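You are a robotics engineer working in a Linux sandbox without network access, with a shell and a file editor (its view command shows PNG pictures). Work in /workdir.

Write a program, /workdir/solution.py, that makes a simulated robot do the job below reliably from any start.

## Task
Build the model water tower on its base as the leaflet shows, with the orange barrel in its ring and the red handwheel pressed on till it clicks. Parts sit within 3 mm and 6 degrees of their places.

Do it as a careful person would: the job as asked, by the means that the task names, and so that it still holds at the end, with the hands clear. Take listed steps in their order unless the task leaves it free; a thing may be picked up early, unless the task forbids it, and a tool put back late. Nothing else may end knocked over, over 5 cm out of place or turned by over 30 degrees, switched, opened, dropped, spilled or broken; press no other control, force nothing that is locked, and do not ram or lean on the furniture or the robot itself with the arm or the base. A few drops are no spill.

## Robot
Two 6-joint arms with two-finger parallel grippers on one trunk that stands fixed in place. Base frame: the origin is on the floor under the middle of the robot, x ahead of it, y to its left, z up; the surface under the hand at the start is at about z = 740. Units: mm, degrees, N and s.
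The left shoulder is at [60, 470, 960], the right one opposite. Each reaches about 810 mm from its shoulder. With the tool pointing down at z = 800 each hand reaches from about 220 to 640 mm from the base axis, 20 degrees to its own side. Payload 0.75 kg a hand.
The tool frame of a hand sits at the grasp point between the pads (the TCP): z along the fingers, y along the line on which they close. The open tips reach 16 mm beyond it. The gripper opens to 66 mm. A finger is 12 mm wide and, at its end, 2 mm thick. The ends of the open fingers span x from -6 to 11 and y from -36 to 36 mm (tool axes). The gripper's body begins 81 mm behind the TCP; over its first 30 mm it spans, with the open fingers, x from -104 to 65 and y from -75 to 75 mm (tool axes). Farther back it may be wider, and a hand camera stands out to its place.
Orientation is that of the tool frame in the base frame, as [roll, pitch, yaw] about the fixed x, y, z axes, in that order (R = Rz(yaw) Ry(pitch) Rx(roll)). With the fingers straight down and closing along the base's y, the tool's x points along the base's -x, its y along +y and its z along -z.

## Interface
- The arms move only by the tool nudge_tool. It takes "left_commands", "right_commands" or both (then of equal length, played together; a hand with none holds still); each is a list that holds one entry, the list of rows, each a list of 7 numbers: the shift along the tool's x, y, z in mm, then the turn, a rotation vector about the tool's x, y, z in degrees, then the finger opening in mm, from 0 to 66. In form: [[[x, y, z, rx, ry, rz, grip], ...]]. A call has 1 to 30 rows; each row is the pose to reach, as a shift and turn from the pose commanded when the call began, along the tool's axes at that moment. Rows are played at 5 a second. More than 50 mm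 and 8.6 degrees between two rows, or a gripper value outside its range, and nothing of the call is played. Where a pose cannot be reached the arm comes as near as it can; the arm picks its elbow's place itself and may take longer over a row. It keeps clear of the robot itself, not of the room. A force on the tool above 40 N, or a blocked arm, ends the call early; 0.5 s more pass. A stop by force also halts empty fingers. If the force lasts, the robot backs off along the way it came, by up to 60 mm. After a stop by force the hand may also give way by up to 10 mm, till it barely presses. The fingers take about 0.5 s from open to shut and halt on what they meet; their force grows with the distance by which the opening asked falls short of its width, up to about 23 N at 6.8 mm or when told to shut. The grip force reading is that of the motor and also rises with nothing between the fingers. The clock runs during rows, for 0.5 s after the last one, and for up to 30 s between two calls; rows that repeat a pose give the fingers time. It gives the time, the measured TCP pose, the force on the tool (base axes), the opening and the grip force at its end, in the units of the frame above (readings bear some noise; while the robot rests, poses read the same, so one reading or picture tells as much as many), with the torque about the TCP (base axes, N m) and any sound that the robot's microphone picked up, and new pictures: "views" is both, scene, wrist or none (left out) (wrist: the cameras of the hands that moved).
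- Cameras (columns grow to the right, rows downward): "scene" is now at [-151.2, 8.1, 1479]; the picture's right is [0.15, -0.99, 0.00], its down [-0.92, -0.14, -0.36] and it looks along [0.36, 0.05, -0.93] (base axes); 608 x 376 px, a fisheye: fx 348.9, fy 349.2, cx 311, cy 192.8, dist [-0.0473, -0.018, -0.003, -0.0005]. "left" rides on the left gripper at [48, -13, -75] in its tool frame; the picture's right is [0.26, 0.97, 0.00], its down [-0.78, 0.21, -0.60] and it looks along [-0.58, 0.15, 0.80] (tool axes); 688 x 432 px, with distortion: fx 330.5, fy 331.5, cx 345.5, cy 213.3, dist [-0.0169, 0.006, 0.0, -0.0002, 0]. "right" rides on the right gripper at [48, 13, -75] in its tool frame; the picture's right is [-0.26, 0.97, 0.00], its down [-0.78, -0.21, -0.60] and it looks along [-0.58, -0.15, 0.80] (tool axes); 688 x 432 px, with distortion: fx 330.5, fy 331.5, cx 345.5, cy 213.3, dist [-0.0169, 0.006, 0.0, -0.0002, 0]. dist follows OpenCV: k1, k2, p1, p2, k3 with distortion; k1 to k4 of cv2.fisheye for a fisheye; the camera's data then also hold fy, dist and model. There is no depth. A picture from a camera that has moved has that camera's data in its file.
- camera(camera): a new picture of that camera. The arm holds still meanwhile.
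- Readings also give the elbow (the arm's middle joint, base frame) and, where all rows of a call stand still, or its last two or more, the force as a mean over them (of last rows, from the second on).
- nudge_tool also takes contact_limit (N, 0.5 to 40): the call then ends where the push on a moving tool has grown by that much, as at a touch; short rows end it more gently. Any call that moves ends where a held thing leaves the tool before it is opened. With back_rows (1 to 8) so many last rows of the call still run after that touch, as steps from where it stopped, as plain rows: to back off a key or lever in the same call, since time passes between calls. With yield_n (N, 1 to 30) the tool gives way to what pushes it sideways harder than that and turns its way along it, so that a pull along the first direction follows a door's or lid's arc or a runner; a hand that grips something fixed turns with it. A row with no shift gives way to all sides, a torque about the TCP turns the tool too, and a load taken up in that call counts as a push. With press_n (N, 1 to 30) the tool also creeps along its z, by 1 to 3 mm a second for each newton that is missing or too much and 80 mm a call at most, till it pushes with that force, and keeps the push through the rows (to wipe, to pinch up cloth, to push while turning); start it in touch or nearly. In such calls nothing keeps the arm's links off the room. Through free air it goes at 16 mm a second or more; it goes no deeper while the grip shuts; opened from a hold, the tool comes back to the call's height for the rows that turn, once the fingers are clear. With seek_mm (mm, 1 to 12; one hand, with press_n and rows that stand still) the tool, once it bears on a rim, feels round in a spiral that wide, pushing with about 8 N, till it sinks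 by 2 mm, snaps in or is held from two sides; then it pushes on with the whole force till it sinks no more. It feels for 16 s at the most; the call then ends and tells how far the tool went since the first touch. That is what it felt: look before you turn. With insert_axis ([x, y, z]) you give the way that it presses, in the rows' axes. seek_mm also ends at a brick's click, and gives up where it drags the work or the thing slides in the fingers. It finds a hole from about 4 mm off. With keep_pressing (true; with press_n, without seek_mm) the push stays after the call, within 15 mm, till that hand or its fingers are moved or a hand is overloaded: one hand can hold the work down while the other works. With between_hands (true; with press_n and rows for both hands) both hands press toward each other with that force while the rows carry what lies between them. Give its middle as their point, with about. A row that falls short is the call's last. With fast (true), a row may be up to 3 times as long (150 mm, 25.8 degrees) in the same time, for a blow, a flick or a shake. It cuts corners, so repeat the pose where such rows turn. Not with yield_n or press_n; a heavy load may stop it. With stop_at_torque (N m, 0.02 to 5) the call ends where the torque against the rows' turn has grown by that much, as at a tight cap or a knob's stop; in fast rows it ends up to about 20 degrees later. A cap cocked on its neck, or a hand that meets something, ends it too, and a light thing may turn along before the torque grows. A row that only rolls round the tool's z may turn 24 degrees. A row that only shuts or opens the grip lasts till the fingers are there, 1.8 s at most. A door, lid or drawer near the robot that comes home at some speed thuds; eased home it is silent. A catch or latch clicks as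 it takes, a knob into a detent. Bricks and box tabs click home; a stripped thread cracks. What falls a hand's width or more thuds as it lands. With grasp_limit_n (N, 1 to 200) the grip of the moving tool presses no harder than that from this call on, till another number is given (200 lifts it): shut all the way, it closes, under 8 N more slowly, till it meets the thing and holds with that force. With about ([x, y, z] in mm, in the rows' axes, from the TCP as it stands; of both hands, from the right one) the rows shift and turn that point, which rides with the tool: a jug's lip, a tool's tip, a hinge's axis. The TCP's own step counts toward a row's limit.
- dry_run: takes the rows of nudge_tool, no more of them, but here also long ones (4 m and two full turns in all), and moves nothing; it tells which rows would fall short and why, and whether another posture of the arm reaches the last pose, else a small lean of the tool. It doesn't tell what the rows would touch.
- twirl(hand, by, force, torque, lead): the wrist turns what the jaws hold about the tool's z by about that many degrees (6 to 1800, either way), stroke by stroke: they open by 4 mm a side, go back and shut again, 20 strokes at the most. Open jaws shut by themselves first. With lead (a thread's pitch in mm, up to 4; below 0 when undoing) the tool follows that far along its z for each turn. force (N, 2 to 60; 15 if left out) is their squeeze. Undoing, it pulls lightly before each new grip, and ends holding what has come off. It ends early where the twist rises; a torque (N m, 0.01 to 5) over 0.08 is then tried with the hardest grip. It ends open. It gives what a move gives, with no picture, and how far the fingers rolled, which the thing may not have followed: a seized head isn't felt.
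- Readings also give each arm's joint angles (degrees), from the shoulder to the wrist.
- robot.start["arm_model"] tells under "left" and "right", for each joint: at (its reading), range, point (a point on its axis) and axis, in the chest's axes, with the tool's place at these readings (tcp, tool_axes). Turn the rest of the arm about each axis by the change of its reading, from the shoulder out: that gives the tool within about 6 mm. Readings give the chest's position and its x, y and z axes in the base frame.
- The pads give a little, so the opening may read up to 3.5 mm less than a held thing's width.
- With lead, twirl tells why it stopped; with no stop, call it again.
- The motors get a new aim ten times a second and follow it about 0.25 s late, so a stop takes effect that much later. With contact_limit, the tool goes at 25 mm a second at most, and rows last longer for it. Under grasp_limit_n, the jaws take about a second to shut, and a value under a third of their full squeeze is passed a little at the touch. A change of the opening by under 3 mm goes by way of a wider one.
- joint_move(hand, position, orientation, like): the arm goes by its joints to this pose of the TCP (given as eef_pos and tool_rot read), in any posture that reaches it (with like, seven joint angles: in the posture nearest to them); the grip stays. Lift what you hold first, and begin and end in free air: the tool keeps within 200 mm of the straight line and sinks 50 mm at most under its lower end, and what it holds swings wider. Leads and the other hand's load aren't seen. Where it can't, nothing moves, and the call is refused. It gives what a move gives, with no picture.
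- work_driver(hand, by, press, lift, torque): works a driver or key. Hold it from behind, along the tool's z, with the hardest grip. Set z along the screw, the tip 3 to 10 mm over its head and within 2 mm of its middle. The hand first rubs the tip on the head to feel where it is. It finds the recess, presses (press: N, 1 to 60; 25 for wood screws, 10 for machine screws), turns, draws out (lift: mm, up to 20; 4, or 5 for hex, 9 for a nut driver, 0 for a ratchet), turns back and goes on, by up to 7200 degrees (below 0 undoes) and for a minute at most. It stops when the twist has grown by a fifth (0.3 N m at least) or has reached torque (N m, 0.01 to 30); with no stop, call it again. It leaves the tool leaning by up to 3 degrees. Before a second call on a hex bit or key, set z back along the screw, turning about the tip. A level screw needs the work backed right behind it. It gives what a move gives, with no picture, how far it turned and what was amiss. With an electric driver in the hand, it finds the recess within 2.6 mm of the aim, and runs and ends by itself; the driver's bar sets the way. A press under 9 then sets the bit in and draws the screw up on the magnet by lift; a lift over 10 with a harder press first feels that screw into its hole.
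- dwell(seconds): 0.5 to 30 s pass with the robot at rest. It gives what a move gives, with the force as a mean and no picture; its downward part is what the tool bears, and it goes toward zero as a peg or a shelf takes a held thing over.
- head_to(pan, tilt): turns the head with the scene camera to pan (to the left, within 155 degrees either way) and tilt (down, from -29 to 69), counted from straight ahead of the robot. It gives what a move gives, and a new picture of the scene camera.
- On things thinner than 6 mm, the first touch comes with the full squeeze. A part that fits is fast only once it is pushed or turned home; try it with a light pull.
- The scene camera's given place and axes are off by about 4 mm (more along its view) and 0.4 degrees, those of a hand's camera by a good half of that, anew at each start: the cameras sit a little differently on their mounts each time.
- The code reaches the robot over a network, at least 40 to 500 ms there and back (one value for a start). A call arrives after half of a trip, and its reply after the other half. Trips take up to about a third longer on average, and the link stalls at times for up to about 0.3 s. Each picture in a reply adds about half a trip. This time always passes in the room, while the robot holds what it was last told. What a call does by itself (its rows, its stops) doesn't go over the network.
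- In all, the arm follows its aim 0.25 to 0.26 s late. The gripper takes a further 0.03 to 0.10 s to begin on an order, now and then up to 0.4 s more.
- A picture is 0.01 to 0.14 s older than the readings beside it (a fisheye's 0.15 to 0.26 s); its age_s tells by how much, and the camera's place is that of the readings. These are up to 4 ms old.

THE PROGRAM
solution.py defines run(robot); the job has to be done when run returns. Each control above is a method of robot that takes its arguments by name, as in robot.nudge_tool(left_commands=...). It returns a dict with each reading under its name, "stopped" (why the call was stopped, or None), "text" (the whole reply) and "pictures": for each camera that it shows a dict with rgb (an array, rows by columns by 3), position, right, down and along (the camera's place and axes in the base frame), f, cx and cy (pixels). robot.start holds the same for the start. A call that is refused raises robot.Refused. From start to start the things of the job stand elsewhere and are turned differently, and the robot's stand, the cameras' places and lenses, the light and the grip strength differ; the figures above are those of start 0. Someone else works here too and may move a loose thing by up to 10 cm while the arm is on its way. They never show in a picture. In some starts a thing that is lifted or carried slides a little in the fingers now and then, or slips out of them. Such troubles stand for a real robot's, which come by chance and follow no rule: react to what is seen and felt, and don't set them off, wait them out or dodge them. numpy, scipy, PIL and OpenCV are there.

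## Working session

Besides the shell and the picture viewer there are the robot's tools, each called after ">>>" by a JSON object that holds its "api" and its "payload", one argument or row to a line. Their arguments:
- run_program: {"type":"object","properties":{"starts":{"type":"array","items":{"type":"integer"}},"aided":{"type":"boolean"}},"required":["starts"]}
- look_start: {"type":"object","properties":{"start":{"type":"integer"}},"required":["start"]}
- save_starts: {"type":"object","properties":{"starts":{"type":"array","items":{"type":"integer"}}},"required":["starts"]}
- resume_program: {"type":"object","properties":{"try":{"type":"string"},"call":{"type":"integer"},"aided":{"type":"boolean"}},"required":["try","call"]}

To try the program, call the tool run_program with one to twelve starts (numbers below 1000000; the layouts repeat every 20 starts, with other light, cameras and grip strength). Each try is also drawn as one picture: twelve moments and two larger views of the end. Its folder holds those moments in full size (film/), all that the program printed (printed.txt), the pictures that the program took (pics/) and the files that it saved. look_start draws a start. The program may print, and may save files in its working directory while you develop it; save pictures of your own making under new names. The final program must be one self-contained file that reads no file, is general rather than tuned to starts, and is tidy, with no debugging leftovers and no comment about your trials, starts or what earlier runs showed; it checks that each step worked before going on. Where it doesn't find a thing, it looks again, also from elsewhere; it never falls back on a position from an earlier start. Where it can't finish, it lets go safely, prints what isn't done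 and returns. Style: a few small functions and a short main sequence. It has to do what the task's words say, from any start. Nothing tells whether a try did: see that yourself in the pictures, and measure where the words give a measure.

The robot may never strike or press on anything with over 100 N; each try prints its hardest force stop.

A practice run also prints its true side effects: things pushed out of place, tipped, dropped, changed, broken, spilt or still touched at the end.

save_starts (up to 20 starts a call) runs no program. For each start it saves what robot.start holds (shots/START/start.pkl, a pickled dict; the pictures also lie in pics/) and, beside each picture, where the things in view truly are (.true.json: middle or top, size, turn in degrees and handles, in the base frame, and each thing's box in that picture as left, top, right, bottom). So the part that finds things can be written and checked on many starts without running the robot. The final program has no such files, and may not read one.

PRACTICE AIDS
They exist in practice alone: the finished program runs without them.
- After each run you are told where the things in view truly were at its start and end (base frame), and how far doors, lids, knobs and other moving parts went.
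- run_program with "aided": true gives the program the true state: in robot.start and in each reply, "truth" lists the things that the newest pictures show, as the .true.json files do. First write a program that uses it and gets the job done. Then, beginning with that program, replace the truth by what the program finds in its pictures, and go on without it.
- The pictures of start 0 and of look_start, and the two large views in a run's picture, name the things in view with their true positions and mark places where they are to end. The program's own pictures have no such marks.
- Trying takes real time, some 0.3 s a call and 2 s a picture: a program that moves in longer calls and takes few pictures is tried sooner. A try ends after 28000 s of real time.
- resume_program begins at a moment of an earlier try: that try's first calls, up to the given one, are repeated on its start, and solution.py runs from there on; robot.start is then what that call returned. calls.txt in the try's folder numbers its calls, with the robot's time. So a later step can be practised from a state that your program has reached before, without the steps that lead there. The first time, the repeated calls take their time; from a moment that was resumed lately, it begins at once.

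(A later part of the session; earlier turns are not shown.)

View /workdir/dev/v/a.png

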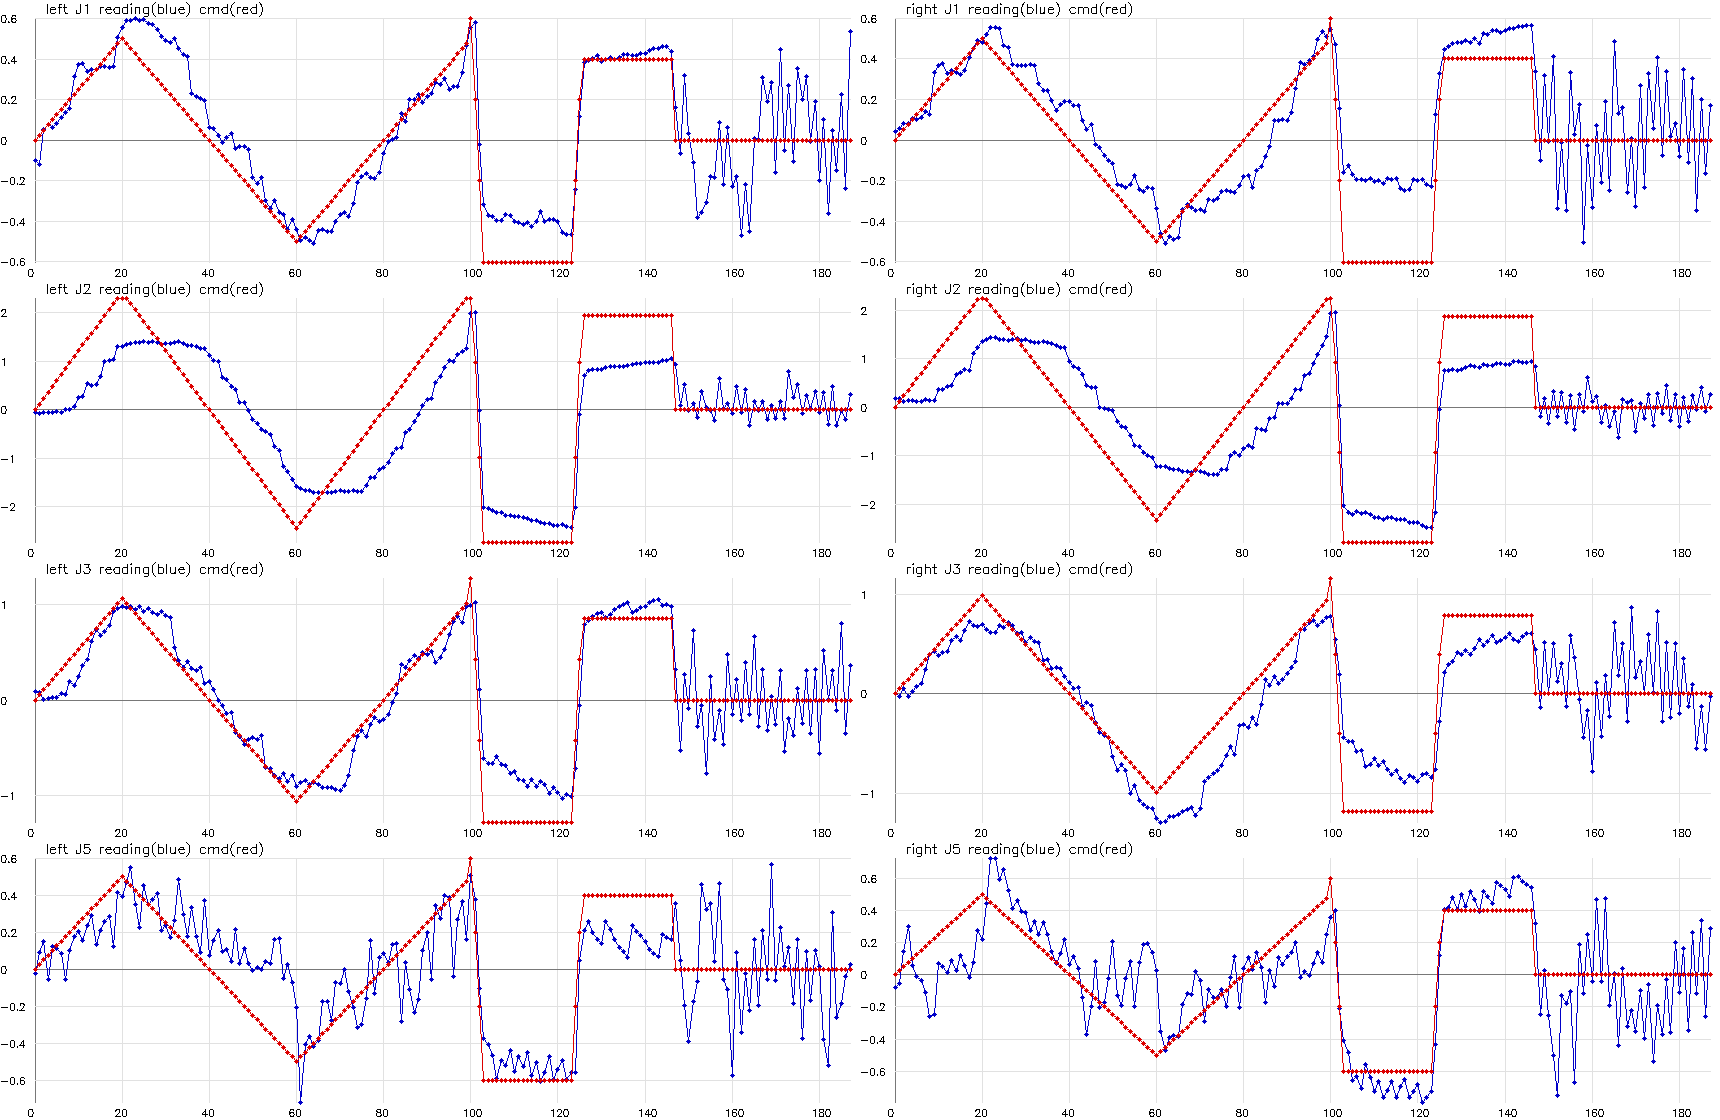

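```bash
cd /workdir; ls dev runs; wc -l dev/*.py
```

```text
dev:
__pycache__
an1.py
arm.py
ba0.pkl
ba0.py
belief.py
calib.py
calib2.py
cell.py
collect1.py
crop.py
fric.py
geom.py
geom_old.py
kin.py
kin0.py
kit.py
m_base.py
m_base2.py
m_base3.py
meta7.pkl
meta7s.pkl
mock0.py
models.py
mont.py
mounts7.pkl
obs5.pkl
p_base.pkl
plot.py
tools.py
v
vis.py

runs:
002_start1
003_start4
004_start13
005_start13
006_start13
006_start4
007_start0
007_start1
007_start12
007_start13
007_start15
007_start6
008_start13
008_start6
009_start0
009_start13
009_start3
009_start9
010_start13
010_start3
010_start9
011_start13
   20 dev/an1.py
  124 dev/arm.py
   35 dev/ba0.py
   95 dev/belief.py
   33 dev/calib.py
   33 dev/calib2.py
  269 dev/cell.py
   53 dev/collect1.py
    9 dev/crop.py
   23 dev/fric.py
  180 dev/geom.py
  131 dev/geom_old.py
   47 dev/kin.py
   33 dev/kin0.py
   24 dev/kit.py
   18 dev/m_base.py
   25 dev/m_base2.py
   15 dev/m_base3.py
   32 dev/mock0.py
   47 dev/models.py
   14 dev/mont.py
   18 dev/plot.py
   47 dev/tools.py
  176 dev/vis.py
 1501 total
```

```bash
cd /workdir/dev; cat geom.py arm.py
```

```text
from functools import lru_cache
from itertools import product

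import cv2
import numpy as np
from numpy.linalg import inv, norm
from scipy.spatial import ConvexHull
from scipy.spatial.transform import Rotation


# ---------------------------------------------------------------- poses (4 x 4; mm, degrees)

def pose(shift=(0, 0, 0), spin=(0, 0, 0)):
    T = np.eye(4)
    if np.any(spin):
        T[:3, :3] = cv2.Rodrigues(np.radians(np.array(spin, float)))[0]
    T[:3, 3] = shift
    return T


def moved(step):
    return pose(step[:3], step[3:])


def twist(T):
    return np.concatenate([T[..., :3, 3], Rotation.from_matrix(T[..., :3, :3]).as_rotvec(degrees=True)], -1)


def turn(axis, angle):
    """Turns about x, y or z (axis 0, 1, 2); the angle may be an array."""
    c, s = np.cos(np.radians(angle)), np.sin(np.radians(angle))
    i, j = (axis + 1) % 3, (axis + 2) % 3
    T = np.zeros(np.shape(angle) + (4, 4))
    T[..., 3, 3] = T[..., axis, axis] = 1
    T[..., i, i] = T[..., j, j] = c
    T[..., j, i], T[..., i, j] = s, -s
    return T


def shifted(T, shift):
    T = np.array(T)
    T[..., :3, 3] += shift
    return T


def raised(T, height):
    return shifted(T, [0, 0, height])


def every(*groups):
    """All products of one pose from each group."""
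    T = np.eye(4)[None]
    for group in groups:
        T = (T[:, None] @ np.reshape(group, (1, -1, 4, 4))).reshape(-1, 4, 4)
    return T


def spins(count):
    return turn(2, np.arange(count) * 360 / count)


def apply(T, points):
    return np.asarray(points, float) @ np.swapaxes(T[..., :3, :3], -1, -2) + T[..., None, :3, 3]


def unit(v):
    return v / (norm(v, axis=-1, keepdims=True) + 1e-12)


def heading(T):
    return np.degrees(np.arctan2(T[..., 1, 0] - T[..., 0, 1], T[..., 0, 0] + T[..., 1, 1]))


def tilt(T):
    return np.degrees(np.arccos(np.clip(T[..., 2, 2], -1, 1)))


def thinned(items, limit):
    return items[np.linspace(0, len(items) - 1, min(len(items), limit)).round().astype(int)]


# ---------------------------------------------------------------- solids

RIDGE, GROOVE, SMOOTH, MOUTH = range(4)


class Hull:
    def __init__(self, points):
        hull = ConvexHull(points)
        self.corners = hull.points[hull.vertices]
        self.planes = np.unique(hull.equations.round(3), axis=0)
        self.middle = (self.corners.min(0) + self.corners.max(0)) / 2
        self.radius = norm(self.corners - self.middle, axis=1).max()

    def gap(self, points):
        """Roughly how far the points lie outside."""
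        return (points @ self.planes[:, :3].T + self.planes[:, 3]).max(-1)

    def hides(self, eye, points, margin):
        ray = points - eye
        along = unit(ray) @ (self.middle - eye)
        near = norm(self.middle - eye) ** 2 - along ** 2 < (self.radius + margin) ** 2
        if near.any():
            rate = ray[near] @ self.planes[:, :3].T
            with np.errstate(divide='ignore', invalid='ignore'):
                cut = (margin - self.planes[:, 3] - self.planes[:, :3] @ eye) / rate
            enter = np.where(rate < 0, cut, 0).max(1, initial=0)
            leave = np.where(rate >= 0, cut, 1).min(1, initial=1)
            near[near] = enter < leave
        return near


class Solid:
    """A body through a stack of rings of corners. Its edges count with the given weight in a picture."""

    def __init__(self, paint, rings, at=(0, 0, 0), spin=(0, 0, 0), weight=1.0):
        self.paint, self.weight = paint, weight
        count = rings.shape[1]
        following = np.roll(rings, -1, 1)
        faces = unit(np.cross((following - rings)[:-1], np.diff(rings, axis=0)))
        faces = np.concatenate([np.tile([0, 0, -1], (1, count, 1)), faces, np.tile([0, 0, 1], (1, count, 1))])
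        out, up = faces[:, 0] @ unit(np.cross(following[0, 0] - rings[0, 0], [0, 0, 1])), faces[:, 0, 2]
        edges = []
        for i, ring in enumerate(rings):
            inner = min(out[i], out[i + 1]) < -0.1
            convex = out[i] * up[i + 1] > up[i] * out[i + 1]
            if convex or not inner:
                faint = 0.3 < abs(up[i + 1]) < 0.95 if inner else faces[i, 0] @ faces[i + 1, 0] > 0.9
                kind = SMOOTH if faint else MOUTH if inner else RIDGE if convex else GROOVE
                edges.append((ring, following[i], faces[i], faces[i + 1], np.full(count, kind)))
            if out[i] > 0.1:
                edges.append((rings[i - 1], ring, np.roll(faces[i], 1, 0), faces[i],
                              np.full(count, RIDGE if count == 4 else SMOOTH)))
        T = pose(at, spin)
        start, end, one, other, self.kind = map(np.concatenate, zip(*edges))
        self.start, self.end = apply(T, start), apply(T, end)
        self.normals = np.stack([one, other], 1) @ T[:3, :3].T
        self.hull = Hull(apply(T, rings.reshape(-1, 3)))


def lathed(paint, profile, *place, sides=24, **options):
    """A round solid from a profile of (radius, z) points, up the outside and down into any hole."""
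    circle = spins(sides)[:, :2, 0] * (1 + 2.4 / sides ** 2)
    return Solid(paint, np.array([np.c_[r * circle, np.full(sides, z)] for r, z in profile]), *place, **options)


def squared(paint, profile, *place, longer=(0, 0), **options):
    """Like lathed, but square, or longer by so much on each side."""
    square = np.array([[1, 1], [-1, 1], [-1, -1], [1, -1]])
    return Solid(paint, np.array([np.c_[square * np.add(r, longer), np.full(4, z)] for r, z in profile]),
                 *place, **options)


def tapered(paint, *sections, **options):
    """A solid through rectangles (z, x from, x to, y from, y to)."""
    return Solid(paint, np.array([[(x1, y1, z), (x0, y1, z), (x0, y0, z), (x1, y0, z)]
                                  for z, x0, x1, y0, y1 in sections], float), **options)


def brick(paint, x, y, z, **options):
    return tapered(paint, *[(level, *sorted(x), *sorted(y)) for level in sorted(z)], **options)


class Shape:
    """A rigid thing: its solids, and points along their edges."""

    def __init__(self, solids, spacing=2.0):
        self.solids = solids
        self.hulls = [s.hull for s in solids]
        self.corners = np.vstack([h.corners for h in self.hulls])
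        start, end, normals, kind = (np.concatenate([getattr(s, key) for s in solids])
                                     for key in ('start', 'end', 'normals', 'kind'))
        owner = np.concatenate([np.full(len(s.kind), i) for i, s in enumerate(solids)])
        length, weight = norm(end - start, axis=1), np.array([s.weight for s in solids])[owner]
        count = np.ceil(length / spacing).astype(int) * (weight > 0)
        self.edge = edge = np.repeat(np.arange(len(count)), count)
        self.share = share = np.concatenate([(np.arange(n) + 0.5) / max(n, 1) for n in count])[:, None]
        self.points = start[edge] * (1 - share) + end[edge] * share
        self.along, self.normals, self.kind, self.owner = unit(end - start)[edge], normals[edge], kind[edge], owner[edge]
        self.weight = weight[edge] * np.minimum(1, 1.3 * length[edge] / count[edge] / spacing)
from geom import *


# ---------------------------------------------------------------- the arms

HANDS = ('left', 'right')
OTHER = {'left': 'right', 'right': 'left'}
SHOULDER = {'left': (60, 470, 960), 'right': (60, -470, 960)}
UPPER_ARM, FOREARM, WRIST = (59.55, 0, 300), 300, 199.7
LINKS = [(2, (0, 0, 0)), (1, UPPER_ARM), (1, (0, 0, FOREARM)), (2, (0, 0, 0)), (1, (0, 0, 0)), (2, (0, 0, WRIST))]
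LOWEST = np.array([-100, -85, 22, -130, 12, -168])
HIGHEST = np.array([100, 64, 150, 130, 119, 168])
MOUNT = {'left': pose((47.8, -12.65, -74.5), (-31.15, -23.97, 72.4)),
         'right': pose((47.8, 12.65, -74.5), (-25.7, -33.35, 100.76))}
OPEN = 66


def joint_frames(hand, q):
    """The frames of the six joints, and the tool's."""
    T, frames = pose(SHOULDER[hand]), []
    for j, (axis, link) in enumerate(LINKS):
        frames.append(T @ turn(axis, q[..., j]))
        T = frames[-1] @ pose(link)
    return frames + [T]


def forward(hand, q):
    return joint_frames(hand, q)[-1]


def inverse(hand, T):
    """Joint angles for tool poses; NaN where they are out of reach."""
    x, y, z = np.moveaxis(T[..., :3, 3] - WRIST * T[..., :3, 2] - SHOULDER[hand], -1, 0)
    upper, crank = norm(UPPER_ARM), np.arctan2(UPPER_ARM[0], UPPER_ARM[2])
    with np.errstate(invalid='ignore'):
        bend = np.arccos((x * x + y * y + z * z - upper ** 2 - FOREARM ** 2) / (2 * upper * FOREARM))
    waist = np.arctan2(y, x)
    lift = np.arctan2(np.hypot(x, y), z) - np.arctan2(FOREARM * np.sin(bend), upper + FOREARM * np.cos(bend))
    M = turn(1, -np.degrees(lift + bend)) @ turn(2, -np.degrees(waist)) @ T
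    return np.degrees(np.stack([waist, lift - crank, bend + crank, np.arctan2(M[..., 1, 2], M[..., 0, 2]),
                                np.arccos(np.clip(M[..., 2, 2], -1, 1)), np.arctan2(M[..., 2, 1], -M[..., 2, 0])], -1))


def pointing(yaw, lean):
    """Tool orientations that point down and, by the lean, toward the yaw."""
    return every(turn(2, yaw), turn(1, 180 - np.asarray(lean)))


def strain(q):
    """How awkward postures are; infinite beyond the joints' ranges."""
    margin = np.nan_to_num(np.minimum(q - LOWEST, HIGHEST - q), nan=-1)
    cost = (np.maximum(0, 1 - margin / [20, 12, 30, 60, 20, 30]) ** 2).sum(-1)
    return np.where(margin.min(-1) < 0, np.inf, cost)


def gravity_load(hand, q):
    """The torque of the arm's weight on each joint, in N m."""
    frames = joint_frames(hand, q)
    shoulder, elbow, wrist = (frames[j][..., :3, 3] for j in (1, 2, 3))
    masses = [(1, (shoulder + elbow) / 2, 1.0), (2, (elbow + wrist) / 2, 1.1), (5, wrist + 90 * frames[5][..., :3, 2], 1.0)]
    return np.stack([sum(np.cross(frames[j][..., :3, axis], at - frames[j][..., :3, 3])[..., 2] * -0.0098 * mass
                         for link, at, mass in masses if link >= j) for j, (axis, _) in enumerate(LINKS)], -1)


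def friction_band(hand, q):
    """The middle and the half width of the band in which each joint comes to rest off its command."""
    load = gravity_load(hand, q)
    return load * [0, 0.15, 0.10, 0, 0, 0], abs(load) * [0, 0.12, 0.09, 0, 0, 0] + [0.15, 0, 0, 0.1, 0.15, 0.1]


# ---------------------------------------------------------------- the hand

FINGER_TIP = [(8.2, 35.4, 16), (-1.7, 35.4, 16), (-1.7, 32.9, 16), (8.2, 32.8, 16)]
FINGER_KNEE = [(20, 59, -42), (-21.6, 57, -42), (-21.6, 38.4, -42), (18.9, 40, -42)]
FINGER_ROOT = [(31, 62, -50), (-25, 62, -50), (-25, 39, -50), (31, 40, -50)]
FINGER_FOOT = [(25, 62, -85), (-28, 62, -85), (-28, 40, -85), (25, 40, -85)]
HAND_BODY = [((-22, 22), (-75, 75), (-111, -81)), ((-25, 25), (-30, 30), (-220, -111)),
             ((22, 65), (-22, 22), (-100, -64)), ((-104, -25), (-25, 25), (-155, -105))]


def finger_rings(opening, *sections):
    rings = np.add(sections, [0, (opening - OPEN) / 2, 0])
    return rings, (rings * [1, -1, 1])[:, ::-1]


def finger_shape():
    shape = Shape([Solid('dark', rings) for rings in finger_rings(OPEN, FINGER_KNEE, FINGER_TIP)], 1.0)
    shape.weight *= shape.points[:, 2] > -40
    return shape


@lru_cache(None)
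def finger_hulls(opening):
    return [Hull(rings.reshape(-1, 3)) for sections in ((FINGER_KNEE, FINGER_TIP), (FINGER_FOOT, FINGER_ROOT, FINGER_KNEE))
            for rings in finger_rings(opening, *sections)]


BODY_HULLS = [brick('dark', *sides).hull for sides in HAND_BODY]


@lru_cache(None)
def hand_balls(opening):
    """Balls (x, y, z, radius) that fill the hand; those of its body have some room to spare."""
    sections = np.array([FINGER_FOOT, FINGER_ROOT, FINGER_KNEE, FINGER_TIP])
    balls = []
    for z in (14.7, 11.5, 7.5, 2.5, -4, -12, -22, -35, -52, -72):
        ring = np.array([[np.interp(z, sections[:, 0, 2], sections[:, k, i]) for i in (0, 1)] for k in range(4)])
        (x0, y0), (x1, y1) = ring.min(0), ring.max(0)
        r = (y1 - y0) / 2
        balls += [(x, side * (y0 + r + (opening - OPEN) / 2), z, r) for side in (1, -1)
                  for x in np.linspace(x0 + r, x1 - r, int(np.ceil((x1 - x0) / (2 * r))))]
    for sides in HAND_BODY:
        r = np.ptp(sides, axis=1).min() / 2
        axes = [np.linspace(low + r, high - r, int(np.ceil((high - low) / (2 * r)))) for low, high in sides]
        balls += [(*at, r + 7) for at in product(*axes)]
    return np.array(balls)


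def arm_balls(hand, q, carried):
    """The balls that the tool carries and those of the forearm, in the base frame, for many postures."""
    frames = joint_frames(hand, q)
    forearm = np.c_[np.zeros((5, 2)), np.linspace(0, -240, 5)]
    return (np.concatenate([apply(frames[-1], carried[:, :3]), apply(frames[3], forearm)], -2),
            np.r_[carried[:, 3], [42] * 5])
```

```bash
cd /workdir/dev; cat belief.py vis.py
```

```text
from arm import *


# ---------------------------------------------------------------- what is known, and how well

SAG = np.array([0, 0.1, 0.2, 1, 1, 0])
JITTER = np.array([0.25, 0.25, 0.25, 0.08, 0.08, 0.05])


def adjoint(T):
    """Maps a small step of the frame T to the same motion of the frame in which T is given."""
    A = np.kron(np.eye(2), T[:3, :3])
    A[:3, 3:] = np.radians(np.cross(T[:3, 3], T[:3, :3].T).T)
    return A


class Belief:
    """A Kalman filter over a tree of poses, and over the errors of the arms' joint readings."""

    def __init__(self):
        self.parent, self.value, self.slot, self.joints = {}, {}, {}, {}
        self.cov = np.zeros((0, 0))
        for hand in HANDS:
            self.set(hand + ' joints', None, np.zeros(6), [0.9, 0.8, 0.8, 2.6, 2, 2.8])
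            self.set(hand + ' sag', None, np.zeros(6), [0, 0.3, 0.6, 0.2, 0.2, 0])
            self.set(hand, None, np.eye(4), JITTER)
            self.set(hand + ' eye', hand, MOUNT[hand], [1.8, 1.8, 2.2, 0.2, 0.2, 0.2])

    def set(self, name, parent, value, spread):
        """Starts afresh with one entry; the spread is a covariance or six standard deviations."""
        if name not in self.slot:
            self.slot[name] = slice(len(self.cov), len(self.cov) + 6)
            self.cov = np.pad(self.cov, (0, 6))
        self.parent[name], self.value[name] = parent, value
        self.cov[self.slot[name]] = self.cov[:, self.slot[name]] = 0
        self.loosen(name, spread)

    def loosen(self, name, spread):
        self.cov[self.slot[name], self.slot[name]] += spread if np.ndim(spread) == 2 else np.diag(np.square(spread))

    def read(self, hand, joints):
        """Takes a new reading. What was learnt about the arm's error at its last posture fades."""
        travel = norm(joints - self.joints.get(hand, joints))
        self.joints[hand] = joints
        if travel > 0.02:
            keep = 0.9 * np.exp(-travel / 15)
            self.value[hand] = moved(keep * twist(self.value[hand]))
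            self.cov[self.slot[hand]] *= keep
            self.cov[:, self.slot[hand]] *= keep
            self.loosen(hand, JITTER * np.sqrt(1 - keep ** 2))
            self.loosen(hand + ' joints', np.array([1, 1, 1, 2, 2, 2]) * 0.001 * np.sqrt(travel))

    def joint_error(self, hand, q):
        return self.value[hand + ' joints'] + self.value[hand + ' sag'] * SAG * gravity_load(hand, q)

    def posture(self, hand):
        return self.joints[hand] + self.joint_error(hand, self.joints[hand])

    def where(self, name):
        if name in HANDS:
            return forward(name, self.posture(name)) @ self.value[name]
        return np.eye(4) if name is None else self.where(self.parent[name]) @ self.value[name]

    def between(self, frame, name):
        return inv(self.where(frame)) @ self.where(name)

    def jacobian(self, name, frame):
        """How each entry moves the named thing, as a step of the given frame."""
        J, back = np.zeros((6, len(self.cov))), inv(frame)
        while name is not None:
            J[:, self.slot[name]] = adjoint(back @ self.where(name))
            if name in HANDS:
                frames = joint_frames(name, self.posture(name))
                axes = np.array([adjoint(back @ F)[:, 3 + axis] for F, (axis, _) in zip(frames, LINKS)]).T
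                J[:, self.slot[name + ' joints']] = axes
                J[:, self.slot[name + ' sag']] = axes * SAG * gravity_load(name, self.joints[name])
            name = self.parent[name]
        return J

    def doubt(self, frame, name):
        """The covariance of a thing's pose as seen from a frame, and its Jacobian."""
        at = self.where(name)
        J = self.jacobian(name, at) - self.jacobian(frame, at)
        return J @ self.cov @ J.T + np.diag([0.1, 0.1, 0.1, 0.06, 0.06, 0.06]) ** 2, J

    def update(self, frame, name, T, information):
        """Takes in a fit that began from the belief and ended at T."""
        spread, J = self.doubt(frame, name)
        gain = self.cov @ J.T @ inv(spread)
        step = gain @ twist(inv(self.between(frame, name)) @ T)
        self.cov -= gain @ (spread - inv(inv(spread) + information)) @ gain.T
        self.cov = (self.cov + self.cov.T) / 2
        for key, value in self.value.items():
            part = step[self.slot[key]]
            self.value[key] = value + part if value.ndim == 1 else value @ moved(part)
from geom import *


# ---------------------------------------------------------------- pictures

class View:
    """One picture with its lens, its colour gradients and what may hide things in it."""

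    def __init__(self, picture):
        self.rgb = picture['rgb']
        self.focal = np.array([picture['f'], picture['fy']])
        self.centre = np.array([picture['cx'], picture['cy']])
        self.dist, self.fisheye = picture['dist'], picture['model'] == 'fisheye'
        self.size = np.array(self.rgb.shape[1::-1])
        self.smooth = cv2.GaussianBlur(self.rgb.astype(np.float32), (0, 0), 0.7)
        tones = cv2.transform(self.smooth, np.float32([[0.33, 0.34, 0.33], [0.7, -0.7, 0], [0.35, 0.35, -0.7]]))
        tones[..., 1:] = cv2.GaussianBlur(tones[..., 1:], (0, 0), 0.7)
        level = cv2.GaussianBlur(tones[..., 0], (0, 0), 7)[..., None] + 15
        self.slopes = [cv2.Sobel(tones, cv2.CV_32F, dx, 1 - dx, scale=1 / 8) / level for dx in (1, 0)]
        self.floor = max(0.018, 2.2 * np.median(norm(self.slopes[0][::4, ::4], axis=2)))
        self.screens = []
        self.edge_maps = None

    def project(self, points):
        x, y, z = np.moveaxis(points, -1, 0)
        z = np.maximum(z, 1.0)
        x, y, k = x / z, y / z, self.dist
        rr = x * x + y * y
        if self.fisheye:
            r = np.sqrt(rr) + 1e-9
            a = np.arctan(r)
            gain = a * (1 + k[0] * a ** 2 + k[1] * a ** 4 + k[2] * a ** 6 + k[3] * a ** 8) / r
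            flat = x * gain, y * gain
        else:
            rr = np.minimum(rr, 3)
            gain = 1 + k[0] * rr + k[1] * rr ** 2 + k[4] * rr ** 3
            flat = (x * gain + 2 * k[2] * x * y + k[3] * (rr + 2 * x * x),
                    y * gain + 2 * k[3] * x * y + k[2] * (rr + 2 * y * y))
        return np.stack(flat, -1) * self.focal + self.centre

    def inside(self, pixels, border=4):
        return ((pixels > border) & (pixels < self.size - 1 - border)).all(-1)

    def strength(self, slope_x, slope_y, nx, ny):
        """How clear an edge with the normal (nx, ny) is, 0 to 1, with its raw and its signed contrast."""
        across = slope_x * nx + slope_y * ny
        power = (across ** 2).sum(-1)
        stray = ((slope_y * nx - slope_x * ny) ** 2).sum(-1)
        return power / (power + 4 * stray + self.floor ** 2), np.sqrt(power), across[..., 0]

    def maps(self):
        """Edge strength for each of eight directions, on the ridges of the contrast only."""
        if self.edge_maps is None:
            self.edge_maps = []
            for a in np.arange(8) * np.pi / 8:
                nx, ny = np.float32([np.cos(a), np.sin(a)])
                clear, contrast, _ = self.strength(*self.slopes, nx, ny)
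                ahead, behind = (cv2.warpAffine(contrast, np.float32([[1, 0, s * nx], [0, 1, s * ny]]),
                                                tuple(self.size)) for s in (1, -1))
                ridge = clear * ((contrast >= ahead) & (contrast >= behind))
                self.edge_maps.append(cv2.GaussianBlur(ridge, (0, 0), 1.5))
            self.edge_maps = np.array(self.edge_maps)
        return self.edge_maps


def lookup(image, pixels):
    return cv2.remap(image, pixels.astype(np.float32), None, cv2.INTER_LINEAR, borderMode=cv2.BORDER_REPLICATE)


def visible(view, shape, T, screens, limit=450):
    """Indices of the edge points of a shape at T (camera frame) that the view should show."""
    eye = inv(T)[:3, 3]
    front = np.einsum('nkj,nj->nk', shape.normals, eye - shape.points) > 0
    faces = front.sum(1)
    shown = np.select([shape.kind == SMOOTH, shape.kind == GROOVE], [faces == 1, faces == 2], faces > 0)
    index = np.flatnonzero(shown)
    index = index[view.inside(view.project(apply(T, shape.points[index])))]
    index = index[np.unique(np.linspace(0, len(index) - 1, min(len(index), 2 * limit)).astype(int))]
    for i, hull in enumerate(shape.hulls):
        index = index[(shape.owner[index] == i) | ~hull.hides(eye, shape.points[index], -0.25)]
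    for hulls, place, margin in screens:
        back = inv(place)
        for hull in hulls:
            index = index[~hull.hides(back[:3, 3], apply(back @ T, shape.points[index]), margin)]
    return index[np.unique(np.linspace(0, len(index) - 1, min(len(index), limit)).astype(int))]


def outline(view, shape, index, T):
    """Pixels and normals of edge points, their motion with the pose, and which side should be brighter."""
    local = shape.points[index]
    points = apply(T, local)
    pixels = view.project(points)
    motion = np.stack([view.project(points + 0.1 * axis) - pixels for axis in T[:3, :3].T], -1) * 10
    normal = unit(np.einsum('nij,nj->ni', motion, shape.along[index]))[:, ::-1] * [1, -1]
    shift = np.einsum('ni,nij->nj', normal, motion)
    faces = shape.normals[index]
    facing = np.einsum('nkj,nj->nk', faces, unit(inv(T)[:3, 3] - local))
    swap = faces[:, 0, 2] > faces[:, 1, 2]
    upper, lower = np.where(swap[:, None, None], faces, faces[:, ::-1]).transpose(1, 0, 2)
    onto_upper = upper * (upper * lower).sum(1, keepdims=True) - lower
    known = (upper[:, 2] - lower[:, 2] > 0.25) & ((facing.min(1) > 0.1) & (shape.kind[index] == RIDGE)
                                                  | (shape.kind[index] == MOUTH))
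    brighter = np.sign((shift * onto_upper).sum(1)) * known
    return pixels, normal, np.c_[shift, np.radians(np.cross(local, shift))], brighter


def edge_peaks(view, pixels, normal, brighter, reach):
    """Offsets along the normals of the picture's edges, and how clear each is."""
    offsets = np.arange(-reach - 1, reach + 2.0)
    at = pixels[:, None] + offsets[:, None] * normal[:, None]
    clear, contrast, signed = view.strength(*(lookup(s, at) for s in view.slopes),
                                            normal[:, 0, None, None], normal[:, 1, None, None])
    before, here, after = contrast[:, :-2], contrast[:, 1:-1], contrast[:, 2:]
    peak = (here > before) & (here >= after)
    fine = np.where(peak, (after - before) / (4 * here - 2 * before - 2 * after + 1e-9), 0)
    clear = np.where(signed * brighter[:, None] < 0, 0.15 * clear, clear)
    return offsets[1:-1] + fine, clear[:, 1:-1] * peak


def refine(view, shape, index, prior, stiffness, T, widths=(2.5, 1.6, 1.1, 0.8)):
    """Pulls the edges of a shape onto the picture's. Gives the pose, its information and the match."""
    weight = shape.weight[index]
    worth = min(1.0, 40 / weight.sum()) / 0.4 ** 2
    for width in widths:
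        pixels, normal, jacobian, brighter = outline(view, shape, index, T)
        offsets, clear = edge_peaks(view, pixels, normal, brighter, int(2.5 * width + 1))
        away, step = twist(inv(prior) @ T), np.zeros(6)
        for _ in range(3):
            pull = clear * np.exp(-0.5 * ((offsets - (jacobian @ step)[:, None]) / width) ** 2)
            match = pull.max(1)
            pull = pull ** 2 * (weight / ((pull ** 2).sum(1) + 0.08))[:, None] * worth / max(1, width) ** 2
            information = jacobian.T @ (jacobian * pull.sum(1)[:, None])
            step = np.linalg.solve(information + stiffness, jacobian.T @ (pull * offsets).sum(1) - stiffness @ away)
        T = T @ moved(step)
    return T, information, match @ weight / weight.sum()


def likely_shifts(view, shape, index, T, spread, count):
    """Steps from T, within its spread, that shift the outline onto many edges."""
    pixels, normal, _, _ = outline(view, shape, index[::len(index) // 200 + 1], T)
    middle = shape.points[index].mean(0, keepdims=True)
    spot = view.project(apply(T, middle))[0]
    motion = np.array([view.project(apply(T @ moved(0.1 * d), middle))[0] - spot for d in np.eye(6)]).T * 10
    scatter = motion @ spread @ motion.T + 1e-3 * np.eye(2)
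    reach = np.minimum(3 * np.sqrt(np.diag(scatter)), 70).astype(int)
    if reach.max() < 3:
        return []
    grid = np.stack(np.meshgrid(*(np.arange(-r, r + 1, 2) for r in reach + reach % 2)), -1)
    at = np.clip(pixels.round().astype(int) + grid[:, :, None], 0, view.size - 1)
    bins = np.round(np.arctan2(normal[:, 1], normal[:, 0]) / np.pi * 8).astype(int) % 8
    score = view.maps()[bins, at[..., 1], at[..., 0]].mean(-1).astype(np.float32)
    score *= np.exp(-0.015 * np.einsum('...i,ij,...j', grid, inv(scatter), grid)).astype(np.float32)
    tops = score == cv2.dilate(score, np.ones((3, 3)))
    best = grid[tops][np.argsort(-score[tops])[:count]]
    return list(best @ (spread @ motion.T @ inv(scatter)).T)


def fit(view, shape, prior, spread, screens=(), starts=(np.eye(4),), count=3):
    """The best pose of a shape near a prior one (camera frame): pose, information, match, points used."""
    stiffness = inv(spread)
    found = []
    for start in starts:
        T = prior @ start
        index = visible(view, shape, T, screens)
        if len(index) < 20:
            continue
        for step in [np.zeros(6)] + likely_shifts(view, shape, index, T, spread, count):
            result, _, match = refine(view, shape, index, prior, stiffness, T @ moved(step), (2.5, 1.6, 1.1))
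            away = twist(inv(prior) @ result)
            found.append((match - 0.003 * away @ stiffness @ away, result))
    if found:
        T = max(found, key=lambda f: f[0])[1]
        index = visible(view, shape, T, screens)
        if len(index) >= 20:
            return *refine(view, shape, index, prior, stiffness, T, (2.0, 1.3, 0.9, 0.8)), len(index)
    return prior, np.zeros((6, 6)), 0.0, 0
```

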